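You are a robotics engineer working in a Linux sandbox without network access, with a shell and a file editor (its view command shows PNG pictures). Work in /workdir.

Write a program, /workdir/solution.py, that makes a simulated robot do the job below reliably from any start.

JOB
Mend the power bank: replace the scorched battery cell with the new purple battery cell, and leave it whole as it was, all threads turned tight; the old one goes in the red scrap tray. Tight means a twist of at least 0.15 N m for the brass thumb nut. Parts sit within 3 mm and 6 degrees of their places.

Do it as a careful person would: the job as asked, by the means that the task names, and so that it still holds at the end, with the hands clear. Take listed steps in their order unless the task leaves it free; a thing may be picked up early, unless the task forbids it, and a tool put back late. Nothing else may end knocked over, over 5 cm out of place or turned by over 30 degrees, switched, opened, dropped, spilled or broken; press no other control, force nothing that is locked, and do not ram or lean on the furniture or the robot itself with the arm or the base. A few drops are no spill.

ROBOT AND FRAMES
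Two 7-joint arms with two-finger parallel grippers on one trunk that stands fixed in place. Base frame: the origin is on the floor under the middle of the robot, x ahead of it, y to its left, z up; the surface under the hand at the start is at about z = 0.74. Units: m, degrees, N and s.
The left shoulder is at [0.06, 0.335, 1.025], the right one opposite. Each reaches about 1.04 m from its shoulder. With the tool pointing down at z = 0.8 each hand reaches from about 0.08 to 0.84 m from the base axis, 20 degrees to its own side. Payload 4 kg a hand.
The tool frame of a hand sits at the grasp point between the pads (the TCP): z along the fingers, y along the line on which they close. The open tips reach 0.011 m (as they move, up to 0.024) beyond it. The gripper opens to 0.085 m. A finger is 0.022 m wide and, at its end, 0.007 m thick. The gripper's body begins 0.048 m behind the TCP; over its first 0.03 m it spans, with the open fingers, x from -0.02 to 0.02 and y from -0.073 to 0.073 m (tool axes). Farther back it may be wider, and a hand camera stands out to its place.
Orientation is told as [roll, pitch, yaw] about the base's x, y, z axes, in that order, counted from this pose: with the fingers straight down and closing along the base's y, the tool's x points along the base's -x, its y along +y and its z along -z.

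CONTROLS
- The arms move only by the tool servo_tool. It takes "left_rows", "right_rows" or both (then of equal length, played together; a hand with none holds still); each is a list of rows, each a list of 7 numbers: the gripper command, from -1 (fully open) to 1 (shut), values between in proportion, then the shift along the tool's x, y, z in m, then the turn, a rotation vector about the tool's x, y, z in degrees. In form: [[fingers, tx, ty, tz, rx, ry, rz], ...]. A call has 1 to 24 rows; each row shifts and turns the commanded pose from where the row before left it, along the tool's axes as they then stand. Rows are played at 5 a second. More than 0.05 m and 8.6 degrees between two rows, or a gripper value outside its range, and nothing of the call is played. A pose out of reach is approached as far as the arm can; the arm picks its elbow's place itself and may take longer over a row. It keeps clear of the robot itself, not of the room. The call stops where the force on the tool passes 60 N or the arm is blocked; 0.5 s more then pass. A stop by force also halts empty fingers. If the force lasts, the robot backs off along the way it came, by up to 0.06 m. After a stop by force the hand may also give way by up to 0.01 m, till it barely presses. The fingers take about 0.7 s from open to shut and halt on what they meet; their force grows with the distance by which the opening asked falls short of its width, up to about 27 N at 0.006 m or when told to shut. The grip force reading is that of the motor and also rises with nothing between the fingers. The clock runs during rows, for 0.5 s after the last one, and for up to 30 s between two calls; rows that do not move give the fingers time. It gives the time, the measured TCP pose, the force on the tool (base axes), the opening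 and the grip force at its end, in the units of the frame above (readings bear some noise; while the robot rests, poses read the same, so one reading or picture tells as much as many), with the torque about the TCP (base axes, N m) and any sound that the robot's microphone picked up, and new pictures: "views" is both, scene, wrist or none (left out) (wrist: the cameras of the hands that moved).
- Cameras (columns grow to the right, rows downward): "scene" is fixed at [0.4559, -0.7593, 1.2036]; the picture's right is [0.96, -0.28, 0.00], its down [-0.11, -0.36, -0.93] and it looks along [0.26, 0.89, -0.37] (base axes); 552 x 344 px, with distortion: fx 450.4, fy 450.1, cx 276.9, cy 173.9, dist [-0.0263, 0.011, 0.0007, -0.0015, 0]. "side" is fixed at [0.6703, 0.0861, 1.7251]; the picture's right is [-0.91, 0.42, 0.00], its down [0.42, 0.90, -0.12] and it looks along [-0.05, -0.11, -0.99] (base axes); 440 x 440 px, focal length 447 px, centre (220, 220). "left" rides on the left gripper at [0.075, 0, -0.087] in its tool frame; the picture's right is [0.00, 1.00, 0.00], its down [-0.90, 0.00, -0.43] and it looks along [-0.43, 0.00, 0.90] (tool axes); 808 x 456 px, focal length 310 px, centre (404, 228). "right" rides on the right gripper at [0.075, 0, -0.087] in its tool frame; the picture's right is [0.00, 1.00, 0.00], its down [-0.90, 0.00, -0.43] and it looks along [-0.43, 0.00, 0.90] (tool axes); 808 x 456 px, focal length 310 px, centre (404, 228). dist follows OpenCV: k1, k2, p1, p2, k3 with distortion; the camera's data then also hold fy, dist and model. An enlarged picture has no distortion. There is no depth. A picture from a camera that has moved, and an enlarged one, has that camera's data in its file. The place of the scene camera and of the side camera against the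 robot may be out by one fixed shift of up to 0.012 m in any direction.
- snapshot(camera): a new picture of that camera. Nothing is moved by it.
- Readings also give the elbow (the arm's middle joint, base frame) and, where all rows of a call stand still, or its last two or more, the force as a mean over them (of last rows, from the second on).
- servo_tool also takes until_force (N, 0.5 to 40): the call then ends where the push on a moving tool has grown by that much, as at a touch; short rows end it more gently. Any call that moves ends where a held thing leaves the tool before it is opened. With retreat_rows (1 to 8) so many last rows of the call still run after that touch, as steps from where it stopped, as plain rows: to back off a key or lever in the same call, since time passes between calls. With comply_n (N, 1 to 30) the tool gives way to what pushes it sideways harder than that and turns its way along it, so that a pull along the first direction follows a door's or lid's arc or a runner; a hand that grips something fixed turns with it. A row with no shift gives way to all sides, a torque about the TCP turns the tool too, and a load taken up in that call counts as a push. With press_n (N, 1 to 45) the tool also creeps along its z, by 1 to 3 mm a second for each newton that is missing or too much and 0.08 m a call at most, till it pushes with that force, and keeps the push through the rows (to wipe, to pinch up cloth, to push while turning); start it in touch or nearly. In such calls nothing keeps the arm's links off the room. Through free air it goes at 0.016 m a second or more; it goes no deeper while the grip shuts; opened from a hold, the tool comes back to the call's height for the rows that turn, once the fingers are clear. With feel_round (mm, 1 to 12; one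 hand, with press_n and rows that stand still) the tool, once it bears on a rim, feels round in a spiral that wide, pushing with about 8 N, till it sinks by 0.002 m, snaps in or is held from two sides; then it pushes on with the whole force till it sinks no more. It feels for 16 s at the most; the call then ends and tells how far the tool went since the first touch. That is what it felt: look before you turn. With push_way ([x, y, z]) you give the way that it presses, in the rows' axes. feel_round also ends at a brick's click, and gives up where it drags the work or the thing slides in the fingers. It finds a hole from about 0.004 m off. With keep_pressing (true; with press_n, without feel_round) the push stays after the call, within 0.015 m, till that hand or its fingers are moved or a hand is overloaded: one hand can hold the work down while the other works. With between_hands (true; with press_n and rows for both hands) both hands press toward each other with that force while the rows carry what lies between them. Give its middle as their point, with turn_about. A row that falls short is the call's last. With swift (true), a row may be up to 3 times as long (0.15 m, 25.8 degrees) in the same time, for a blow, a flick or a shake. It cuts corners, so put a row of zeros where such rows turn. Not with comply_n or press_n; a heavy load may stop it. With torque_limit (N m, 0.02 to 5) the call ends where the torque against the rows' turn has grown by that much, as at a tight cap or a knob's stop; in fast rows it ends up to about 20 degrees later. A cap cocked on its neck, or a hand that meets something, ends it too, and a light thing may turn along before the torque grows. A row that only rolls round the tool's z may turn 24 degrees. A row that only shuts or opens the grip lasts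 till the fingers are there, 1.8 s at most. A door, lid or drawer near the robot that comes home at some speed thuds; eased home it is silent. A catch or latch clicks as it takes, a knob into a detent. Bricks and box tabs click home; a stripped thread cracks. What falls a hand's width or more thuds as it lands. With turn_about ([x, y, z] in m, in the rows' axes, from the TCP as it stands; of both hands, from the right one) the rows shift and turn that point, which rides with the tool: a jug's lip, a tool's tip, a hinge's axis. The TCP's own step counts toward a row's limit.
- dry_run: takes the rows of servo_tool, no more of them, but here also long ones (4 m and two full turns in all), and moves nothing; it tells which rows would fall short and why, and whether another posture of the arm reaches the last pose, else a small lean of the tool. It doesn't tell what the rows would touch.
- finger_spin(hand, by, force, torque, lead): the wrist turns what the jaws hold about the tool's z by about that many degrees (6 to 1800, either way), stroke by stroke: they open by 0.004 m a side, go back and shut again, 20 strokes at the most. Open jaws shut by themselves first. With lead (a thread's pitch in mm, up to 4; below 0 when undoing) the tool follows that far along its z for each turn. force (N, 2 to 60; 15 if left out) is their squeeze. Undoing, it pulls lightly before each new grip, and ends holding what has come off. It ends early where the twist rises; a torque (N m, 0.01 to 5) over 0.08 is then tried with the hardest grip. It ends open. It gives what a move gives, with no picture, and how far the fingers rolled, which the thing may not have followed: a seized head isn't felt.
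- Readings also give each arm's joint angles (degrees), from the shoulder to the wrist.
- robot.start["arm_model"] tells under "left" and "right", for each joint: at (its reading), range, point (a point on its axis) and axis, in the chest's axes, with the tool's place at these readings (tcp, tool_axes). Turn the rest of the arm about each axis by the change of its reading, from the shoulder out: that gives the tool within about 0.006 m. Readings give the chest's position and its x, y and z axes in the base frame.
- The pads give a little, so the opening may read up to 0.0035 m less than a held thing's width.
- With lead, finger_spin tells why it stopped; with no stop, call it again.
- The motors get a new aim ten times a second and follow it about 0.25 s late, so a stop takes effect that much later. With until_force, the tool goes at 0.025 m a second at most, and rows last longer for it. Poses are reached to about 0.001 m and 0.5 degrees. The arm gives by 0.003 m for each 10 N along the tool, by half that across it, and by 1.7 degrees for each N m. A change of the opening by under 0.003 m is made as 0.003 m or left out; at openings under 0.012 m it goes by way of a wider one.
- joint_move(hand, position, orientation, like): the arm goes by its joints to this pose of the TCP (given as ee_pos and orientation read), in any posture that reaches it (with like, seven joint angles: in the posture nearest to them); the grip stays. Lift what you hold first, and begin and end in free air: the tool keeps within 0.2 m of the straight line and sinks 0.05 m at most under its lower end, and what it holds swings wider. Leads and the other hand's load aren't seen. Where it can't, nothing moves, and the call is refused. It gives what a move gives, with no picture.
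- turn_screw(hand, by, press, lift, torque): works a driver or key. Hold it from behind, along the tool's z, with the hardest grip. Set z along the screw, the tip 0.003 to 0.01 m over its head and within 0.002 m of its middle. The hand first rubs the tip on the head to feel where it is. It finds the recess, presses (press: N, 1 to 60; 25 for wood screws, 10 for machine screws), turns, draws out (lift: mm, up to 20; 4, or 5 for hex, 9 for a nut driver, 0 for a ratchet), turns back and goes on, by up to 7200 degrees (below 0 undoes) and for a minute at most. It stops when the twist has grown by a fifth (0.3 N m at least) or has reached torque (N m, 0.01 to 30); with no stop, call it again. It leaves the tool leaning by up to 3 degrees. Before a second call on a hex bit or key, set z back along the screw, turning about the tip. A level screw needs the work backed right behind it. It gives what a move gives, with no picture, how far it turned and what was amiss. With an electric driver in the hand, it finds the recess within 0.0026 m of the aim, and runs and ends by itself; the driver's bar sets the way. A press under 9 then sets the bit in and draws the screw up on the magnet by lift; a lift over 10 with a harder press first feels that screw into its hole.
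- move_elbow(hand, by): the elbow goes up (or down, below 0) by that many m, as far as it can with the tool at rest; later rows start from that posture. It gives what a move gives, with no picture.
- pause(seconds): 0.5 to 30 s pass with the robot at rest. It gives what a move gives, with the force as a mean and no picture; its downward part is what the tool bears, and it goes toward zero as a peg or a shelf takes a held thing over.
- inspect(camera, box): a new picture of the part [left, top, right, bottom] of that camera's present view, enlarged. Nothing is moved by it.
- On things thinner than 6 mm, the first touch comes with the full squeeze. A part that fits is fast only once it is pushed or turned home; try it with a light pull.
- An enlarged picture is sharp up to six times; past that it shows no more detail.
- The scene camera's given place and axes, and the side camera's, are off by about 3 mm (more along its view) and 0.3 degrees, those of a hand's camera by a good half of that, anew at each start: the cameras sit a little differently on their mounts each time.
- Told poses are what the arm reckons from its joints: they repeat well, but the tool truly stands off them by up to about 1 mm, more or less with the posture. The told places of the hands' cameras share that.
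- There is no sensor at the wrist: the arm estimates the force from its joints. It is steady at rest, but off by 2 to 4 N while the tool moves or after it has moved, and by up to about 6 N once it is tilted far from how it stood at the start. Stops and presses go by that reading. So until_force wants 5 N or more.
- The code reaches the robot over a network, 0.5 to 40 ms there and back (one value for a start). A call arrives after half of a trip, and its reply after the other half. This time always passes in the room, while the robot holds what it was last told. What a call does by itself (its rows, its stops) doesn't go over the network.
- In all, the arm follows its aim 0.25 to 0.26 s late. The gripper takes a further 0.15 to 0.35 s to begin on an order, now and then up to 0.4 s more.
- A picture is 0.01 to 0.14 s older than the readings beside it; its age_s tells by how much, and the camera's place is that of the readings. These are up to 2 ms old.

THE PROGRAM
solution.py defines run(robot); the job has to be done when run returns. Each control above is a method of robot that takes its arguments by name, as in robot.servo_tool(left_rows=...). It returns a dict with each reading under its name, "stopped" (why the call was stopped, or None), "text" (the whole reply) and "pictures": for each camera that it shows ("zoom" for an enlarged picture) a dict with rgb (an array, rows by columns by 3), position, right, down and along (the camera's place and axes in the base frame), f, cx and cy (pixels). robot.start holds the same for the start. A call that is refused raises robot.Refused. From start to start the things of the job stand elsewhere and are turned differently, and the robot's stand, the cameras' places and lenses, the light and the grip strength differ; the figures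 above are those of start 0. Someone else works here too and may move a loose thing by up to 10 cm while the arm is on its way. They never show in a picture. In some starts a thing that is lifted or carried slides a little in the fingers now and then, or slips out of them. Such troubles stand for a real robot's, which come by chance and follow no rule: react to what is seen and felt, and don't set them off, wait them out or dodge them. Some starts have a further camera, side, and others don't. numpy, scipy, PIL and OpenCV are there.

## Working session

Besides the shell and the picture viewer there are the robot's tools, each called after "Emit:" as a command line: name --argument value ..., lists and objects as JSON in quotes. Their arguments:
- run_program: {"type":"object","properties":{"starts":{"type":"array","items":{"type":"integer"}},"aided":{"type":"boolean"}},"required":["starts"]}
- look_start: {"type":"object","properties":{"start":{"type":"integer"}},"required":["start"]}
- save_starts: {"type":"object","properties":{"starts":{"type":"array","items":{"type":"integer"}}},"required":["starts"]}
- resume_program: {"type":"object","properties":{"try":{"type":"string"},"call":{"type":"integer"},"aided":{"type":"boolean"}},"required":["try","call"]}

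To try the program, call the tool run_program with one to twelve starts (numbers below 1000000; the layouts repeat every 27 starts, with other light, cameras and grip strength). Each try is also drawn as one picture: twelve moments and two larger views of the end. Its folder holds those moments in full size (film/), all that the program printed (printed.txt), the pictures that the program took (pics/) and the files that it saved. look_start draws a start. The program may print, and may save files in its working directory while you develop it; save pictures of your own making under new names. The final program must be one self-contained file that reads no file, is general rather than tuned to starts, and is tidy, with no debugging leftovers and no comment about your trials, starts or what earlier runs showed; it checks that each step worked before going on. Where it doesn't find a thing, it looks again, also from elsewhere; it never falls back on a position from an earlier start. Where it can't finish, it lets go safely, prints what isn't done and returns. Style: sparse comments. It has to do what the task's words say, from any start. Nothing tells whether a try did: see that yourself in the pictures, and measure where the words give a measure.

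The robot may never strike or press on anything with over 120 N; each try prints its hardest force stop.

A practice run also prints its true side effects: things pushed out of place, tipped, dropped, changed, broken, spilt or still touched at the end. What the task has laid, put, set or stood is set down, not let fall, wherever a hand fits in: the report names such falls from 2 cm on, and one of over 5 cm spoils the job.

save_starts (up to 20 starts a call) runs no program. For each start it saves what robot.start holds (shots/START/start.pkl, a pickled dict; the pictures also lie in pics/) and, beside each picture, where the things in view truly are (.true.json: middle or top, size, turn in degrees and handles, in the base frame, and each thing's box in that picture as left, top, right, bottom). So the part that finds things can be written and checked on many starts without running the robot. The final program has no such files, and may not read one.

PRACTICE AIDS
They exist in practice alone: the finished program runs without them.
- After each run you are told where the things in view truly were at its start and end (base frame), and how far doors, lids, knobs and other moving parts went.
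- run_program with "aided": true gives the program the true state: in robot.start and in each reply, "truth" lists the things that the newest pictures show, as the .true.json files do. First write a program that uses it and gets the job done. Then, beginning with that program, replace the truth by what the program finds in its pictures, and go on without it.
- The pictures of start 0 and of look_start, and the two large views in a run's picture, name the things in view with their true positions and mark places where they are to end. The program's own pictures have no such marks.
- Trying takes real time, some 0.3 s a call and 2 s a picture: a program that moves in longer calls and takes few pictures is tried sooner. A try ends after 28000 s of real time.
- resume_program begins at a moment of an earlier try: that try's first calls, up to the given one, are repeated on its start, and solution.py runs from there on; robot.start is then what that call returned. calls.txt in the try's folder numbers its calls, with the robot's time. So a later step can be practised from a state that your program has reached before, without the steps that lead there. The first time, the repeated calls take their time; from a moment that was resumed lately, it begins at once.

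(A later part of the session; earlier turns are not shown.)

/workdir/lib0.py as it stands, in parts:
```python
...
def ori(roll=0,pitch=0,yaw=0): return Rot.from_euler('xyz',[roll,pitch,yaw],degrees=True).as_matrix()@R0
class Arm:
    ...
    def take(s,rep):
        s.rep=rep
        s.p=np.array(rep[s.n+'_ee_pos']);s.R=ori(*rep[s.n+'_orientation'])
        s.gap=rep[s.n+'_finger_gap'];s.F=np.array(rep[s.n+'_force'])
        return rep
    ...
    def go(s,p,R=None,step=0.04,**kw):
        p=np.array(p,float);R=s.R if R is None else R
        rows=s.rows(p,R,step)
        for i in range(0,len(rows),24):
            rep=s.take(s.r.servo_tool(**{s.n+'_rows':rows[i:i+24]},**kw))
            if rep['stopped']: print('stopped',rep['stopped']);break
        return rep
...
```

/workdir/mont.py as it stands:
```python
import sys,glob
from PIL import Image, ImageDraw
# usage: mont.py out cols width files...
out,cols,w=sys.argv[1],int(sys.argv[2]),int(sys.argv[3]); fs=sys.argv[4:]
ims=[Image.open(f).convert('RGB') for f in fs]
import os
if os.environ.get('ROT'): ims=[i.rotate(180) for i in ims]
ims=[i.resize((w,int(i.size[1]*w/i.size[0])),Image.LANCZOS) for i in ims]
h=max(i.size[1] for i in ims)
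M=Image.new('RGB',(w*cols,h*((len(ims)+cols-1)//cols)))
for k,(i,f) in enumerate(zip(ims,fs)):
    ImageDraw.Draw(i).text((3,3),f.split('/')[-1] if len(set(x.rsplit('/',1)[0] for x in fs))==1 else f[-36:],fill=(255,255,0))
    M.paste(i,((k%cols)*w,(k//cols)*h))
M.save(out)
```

View /tmp/m.png

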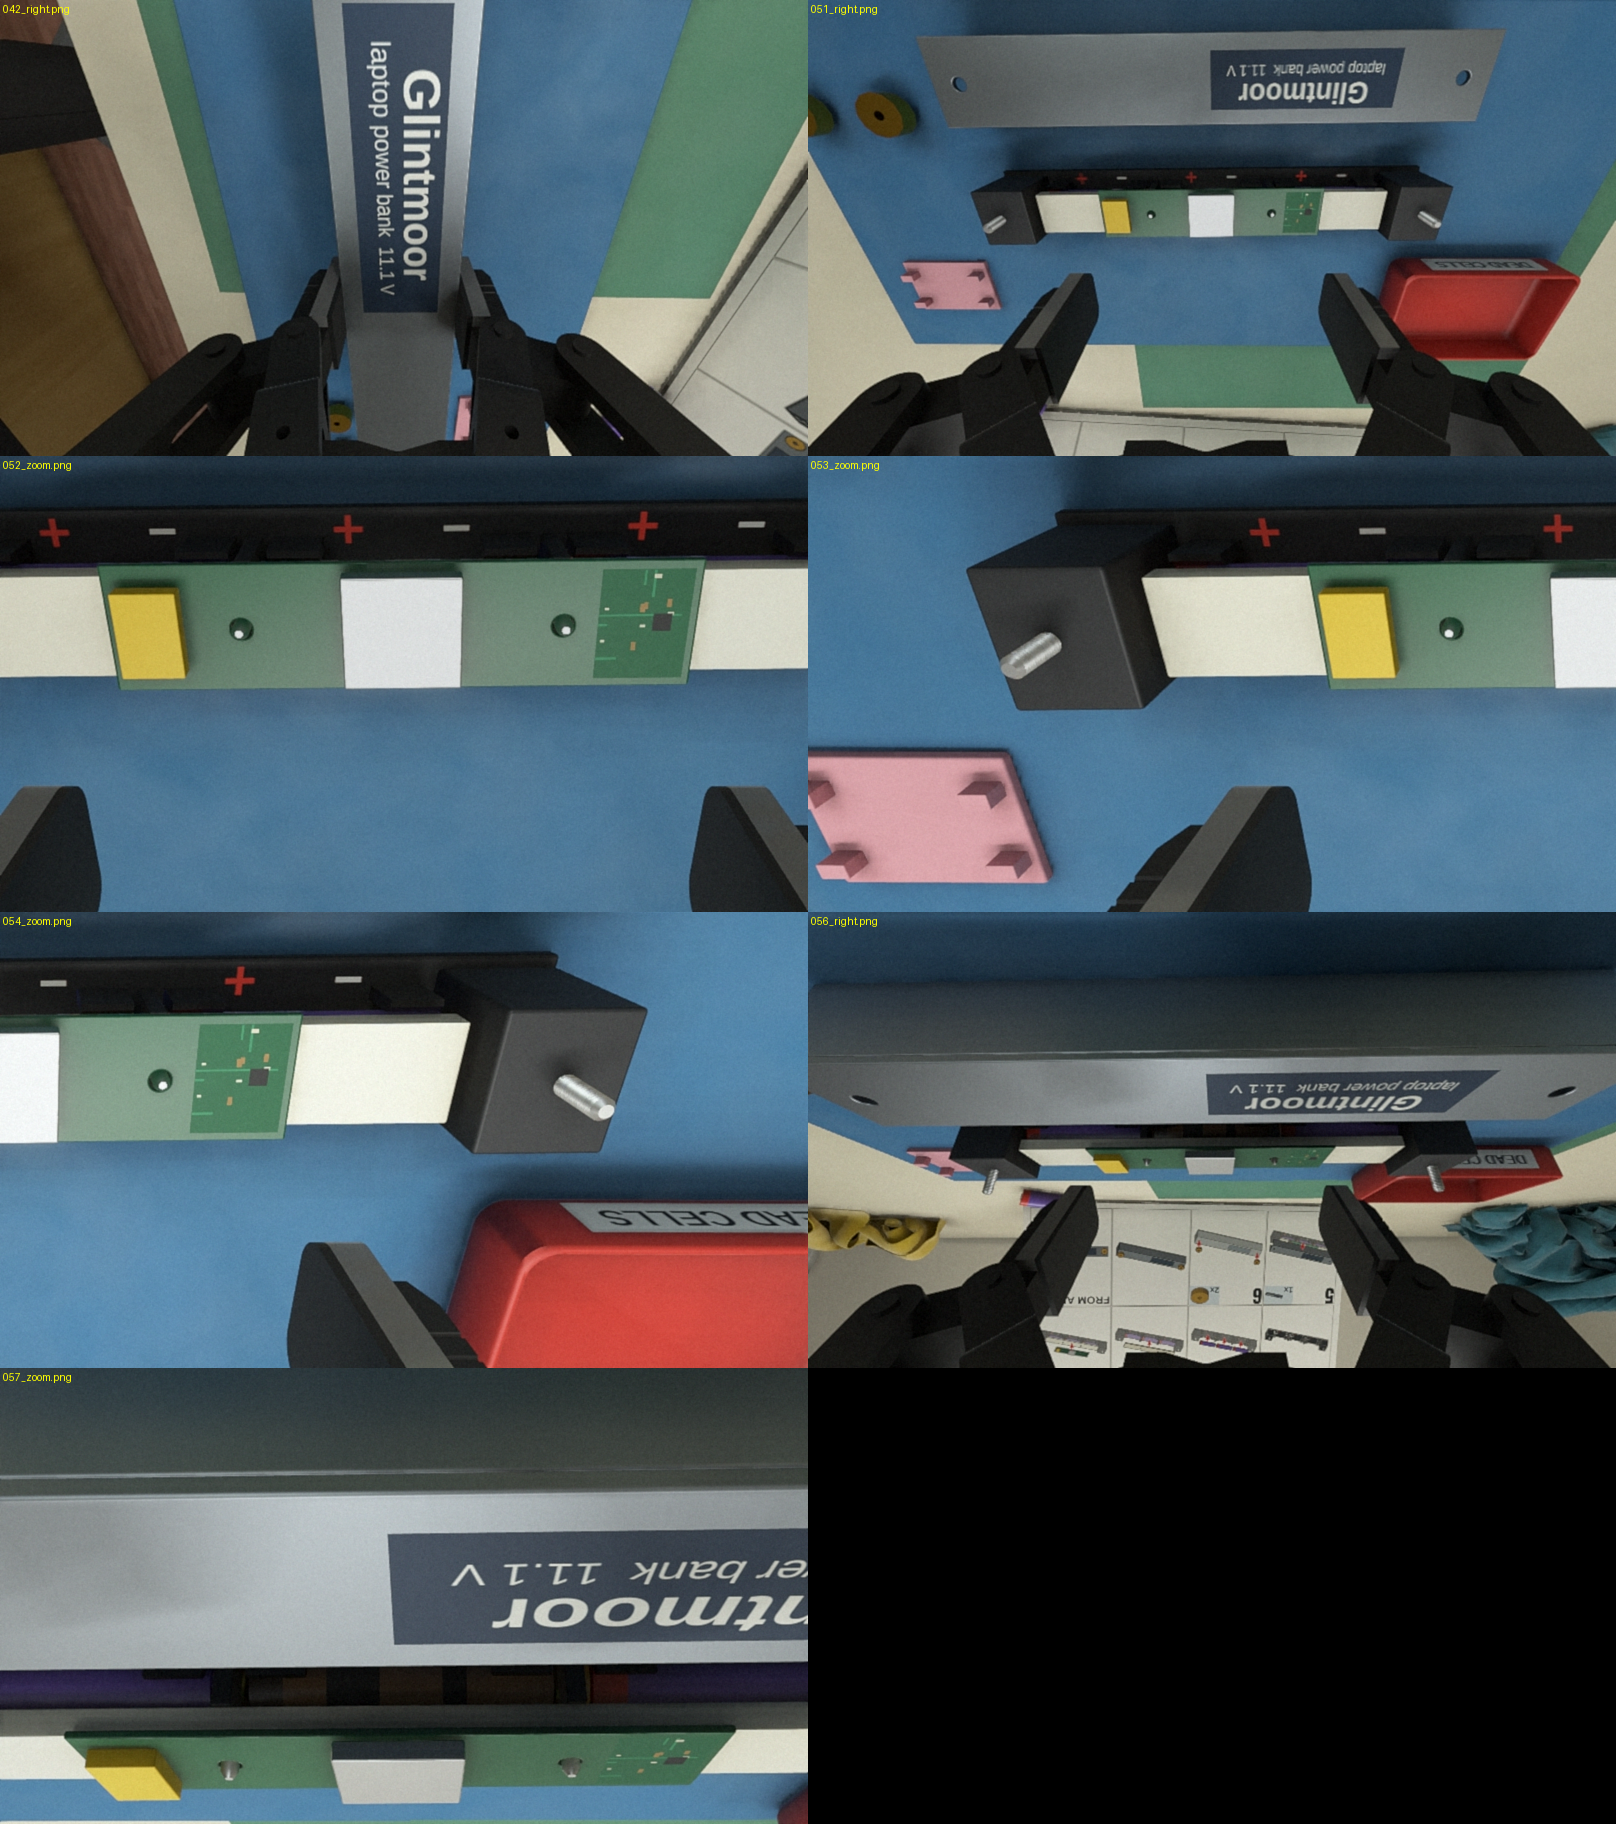

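```bash
cd /workdir
python3 - <<'E'
import pickle,numpy as np
exec(open('lib0.py').read())
for s in range(27):
    d=pickle.load(open(f'shots/{s}/start.pkl','rb'))
    o=[]
    for n in('left','right'):
        p=d['pictures'][n];R=ori(*d[n+'_orientation'])
        o.append((np.round(R.T@(p['position']-d[n+'_ee_pos']),4).tolist(),np.round(R.T@p['along'],3).tolist(),p['f'],p['cx'],p['cy'],p['rgb'].shape[:2],'dist' in p))
    print(s,*o)
E
cat > e1.py <<'E'
def run(robot):
    R=Arm(robot,'right')
    def pr(tag):
        print(tag,R.rep['time'],R.p,R.rep['right_orientation'],R.F,R.rep['right_wrist_torque'],R.gap)
    R.go([0.6,-0.2,0.9],ori(0,0,-90));pr('go')
    for k in range(3):
        R.take(robot.pause(seconds=0.5));pr('pause')
    for k in range(3):
        R.go([0.6,-0.2,0.9],ori(0,0,-90));pr('again')
    for k in range(3):
        R.take(robot.servo_tool(right_rows=[[-1,0.0003,0,0,0,0,0]]));pr('x+.3')
    for k in range(3):
        R.take(robot.servo_tool(right_rows=[[-1,0,0.0003,0,0,0,0.2]]));pr('y+.3')
    for k in range(3):
        R.take(robot.servo_tool(right_rows=[[-1,0,0,0.02,0,0,0]]));pr('z+20')
    for k in range(2):
        R.take(robot.servo_tool(right_rows=[[-1,0,0,0,0,0,24]]*4));pr('rz')
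    R.take(robot.servo_tool(right_rows=[[-1,0,0,0,0,0,-24]]*12));pr('rz')
    R.take(robot.pause(seconds=0.5));pr('pause')
    try:
        R.take(robot.servo_tool(right_rows=[[-1,0,0,0,0,0,60]]*4,swift=True));pr('rz swift')
    except robot.Refused as e: print(e)
    print(R.rep['text'])
E
cat lib0.py e1.py > solution.py
```

```text
0 ([0.0755, 0.0004, -0.0861], [-0.43, -0.002, 0.903], 310.3, 404.0, 228.0, (456, 808), False) ([0.0758, -0.0003, -0.0866], [-0.43, -0.001, 0.903], 310.3, 404.0, 228.0, (456, 808), False)
1 ([0.0754, -0.0003, -0.0865], [-0.43, 0.001, 0.903], 310.3, 404.0, 228.0, (456, 808), False) ([0.0752, -0.0002, -0.0869], [-0.431, 0.001, 0.903], 310.3, 404.0, 228.0, (456, 808), False)
2 ([0.0744, 0.0002, -0.0865], [-0.43, 0.0, 0.903], 310.3, 404.0, 228.0, (456, 808), False) ([0.0755, 0.0004, -0.0868], [-0.431, 0.0, 0.902], 310.3, 404.0, 228.0, (456, 808), False)
3 ([0.0755, 0.0001, -0.0865], [-0.43, -0.0, 0.903], 310.3, 404.0, 228.0, (456, 808), False) ([0.0748, -0.0001, -0.0869], [-0.431, 0.0, 0.902], 310.3, 404.0, 228.0, (456, 808), False)
4 ([0.0756, 0.0003, -0.0865], [-0.43, 0.0, 0.903], 310.3, 404.0, 228.0, (456, 808), False) ([0.0754, -0.0003, -0.0869], [-0.428, 0.0, 0.904], 310.3, 404.0, 228.0, (456, 808), False)
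5 ([0.0745, 0.0002, -0.086], [-0.43, 0.001, 0.903], 310.3, 404.0, 228.0, (456, 808), False) ([0.0752, -0.0001, -0.0866], [-0.431, 0.001, 0.902], 310.3, 404.0, 228.0, (456, 808), False)
6 ([0.0754, 0.0003, -0.0863], [-0.429, -0.0, 0.903], 310.3, 404.0, 228.0, (456, 808), False) ([0.0753, -0.0003, -0.0866], [-0.43, 0.001, 0.903], 310.3, 404.0, 228.0, (456, 808), False)
7 ([0.0753, 0.0, -0.0865], [-0.43, 0.0, 0.903], 310.3, 404.0, 228.0, (456, 808), False) ([0.0746, -0.0005, -0.0869], [-0.429, 0.0, 0.903], 310.3, 404.0, 228.0, (456, 808), False)
8 ([0.0755, 0.0001, -0.086], [-0.428, -0.0, 0.904], 310.3, 404.0, 228.0, (456, 808), False) ([0.0746, -0.0006, -0.0865], [-0.428, 0.0, 0.904], 310.3, 404.0, 228.0, (456, 808), False)
9 ([0.0749, -0.0002, -0.0858], [-0.428, -0.0, 0.904], 310.3, 404.0, 228.0, (456, 808), False) ([0.0746, 0.0006, -0.0864], [-0.43, -0.0, 0.903], 310.3, 404.0, 228.0, (456, 808), False)
10 ([0.0747, 0.0005, -0.0862], [-0.43, 0.001, 0.903], 310.3, 404.0, 228.0, (456, 808), False) ([0.0756, 0.0003, -0.0866], [-0.43, 0.001, 0.903], 310.3, 404.0, 228.0, (456, 808), False)
11 ([0.0757, 0.0, -0.0863], [-0.43, 0.0, 0.903], 310.3, 404.0, 228.0, (456, 808), False) ([0.0752, -0.0003, -0.0865], [-0.429, 0.001, 0.903], 310.3, 404.0, 228.0, (456, 808), False)
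12 ([0.0748, 0.0002, -0.0862], [-0.432, 0.002, 0.902], 310.3, 404.0, 228.0, (456, 808), False) ([0.0753, 0.0004, -0.0868], [-0.431, 0.001, 0.902], 310.3, 404.0, 228.0, (456, 808), False)
13 ([0.0749, -0.0004, -0.0862], [-0.43, 0.002, 0.903], 310.3, 404.0, 228.0, (456, 808), False) ([0.0745, 0.0, -0.0868], [-0.431, 0.001, 0.902], 310.3, 404.0, 228.0, (456, 808), False)
14 ([0.0753, 0.0001, -0.0861], [-0.43, 0.0, 0.903], 310.3, 404.0, 228.0, (456, 808), False) ([0.0752, -0.0007, -0.0865], [-0.431, 0.001, 0.902], 310.3, 404.0, 228.0, (456, 808), False)
15 ([0.0749, -0.0004, -0.0863], [-0.432, 0.0, 0.902], 310.3, 404.0, 228.0, (456, 808), False) ([0.075, 0.0, -0.0868], [-0.432, 0.0, 0.902], 310.3, 404.0, 228.0, (456, 808), False)
16 ([0.075, 0.0003, -0.0862], [-0.429, -0.001, 0.903], 310.3, 404.0, 228.0, (456, 808), False) ([0.0752, 0.0003, -0.0867], [-0.429, 0.0, 0.903], 310.3, 404.0, 228.0, (456, 808), False)
17 ([0.0751, 0.0004, -0.0865], [-0.43, -0.001, 0.903], 310.3, 404.0, 228.0, (456, 808), False) ([0.0754, 0.0001, -0.0865], [-0.43, -0.002, 0.903], 310.3, 404.0, 228.0, (456, 808), False)
18 ([0.0747, -0.0002, -0.0866], [-0.43, -0.001, 0.903], 310.3, 404.0, 228.0, (456, 808), False) ([0.075, 0.0003, -0.0872], [-0.43, -0.002, 0.903], 310.3, 404.0, 228.0, (456, 808), False)
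19 ([0.0753, -0.0002, -0.0863], [-0.43, 0.002, 0.903], 310.3, 404.0, 228.0, (456, 808), False) ([0.0753, -0.0006, -0.0864], [-0.431, 0.001, 0.902], 310.3, 404.0, 228.0, (456, 808), False)
20 ([0.0745, 0.0, -0.086], [-0.43, 0.001, 0.903], 310.3, 404.0, 228.0, (456, 808), False) ([0.0752, 0.0005, -0.0866], [-0.43, 0.001, 0.903], 310.3, 404.0, 228.0, (456, 808), False)
21 ([0.0747, 0.0005, -0.0862], [-0.43, -0.0, 0.903], 310.3, 404.0, 228.0, (456, 808), False) ([0.0754, 0.0001, -0.0866], [-0.43, 0.001, 0.903], 310.3, 404.0, 228.0, (456, 808), False)
22 ([0.075, 0.0003, -0.0862], [-0.43, 0.001, 0.903], 310.3, 404.0, 228.0, (456, 808), False) ([0.0754, -0.0003, -0.0866], [-0.43, 0.002, 0.903], 310.3, 404.0, 228.0, (456, 808), False)
23 ([0.0752, -0.0001, -0.0865], [-0.43, -0.001, 0.903], 310.3, 404.0, 228.0, (456, 808), False) ([0.075, -0.0003, -0.0869], [-0.43, -0.001, 0.903], 310.3, 404.0, 228.0, (456, 808), False)
24 ([0.0748, -0.0004, -0.0857], [-0.43, 0.0, 0.903], 310.3, 404.0, 228.0, (456, 808), False) ([0.0748, 0.0006, -0.0868], [-0.43, 0.0, 0.903], 310.3, 404.0, 228.0, (456, 808), False)
25 ([0.0748, -0.0001, -0.0864], [-0.43, 0.001, 0.903], 310.3, 404.0, 228.0, (456, 808), False) ([0.075, 0.0004, -0.0865], [-0.43, 0.001, 0.903], 310.3, 404.0, 228.0, (456, 808), False)
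26 ([0.0753, -0.0001, -0.0864], [-0.431, 0.0, 0.902], 310.3, 404.0, 228.0, (456, 808), False) ([0.0748, 0.0001, -0.0868], [-0.431, 0.001, 0.902], 310.3, 404.0, 228.0, (456, 808), False)
```

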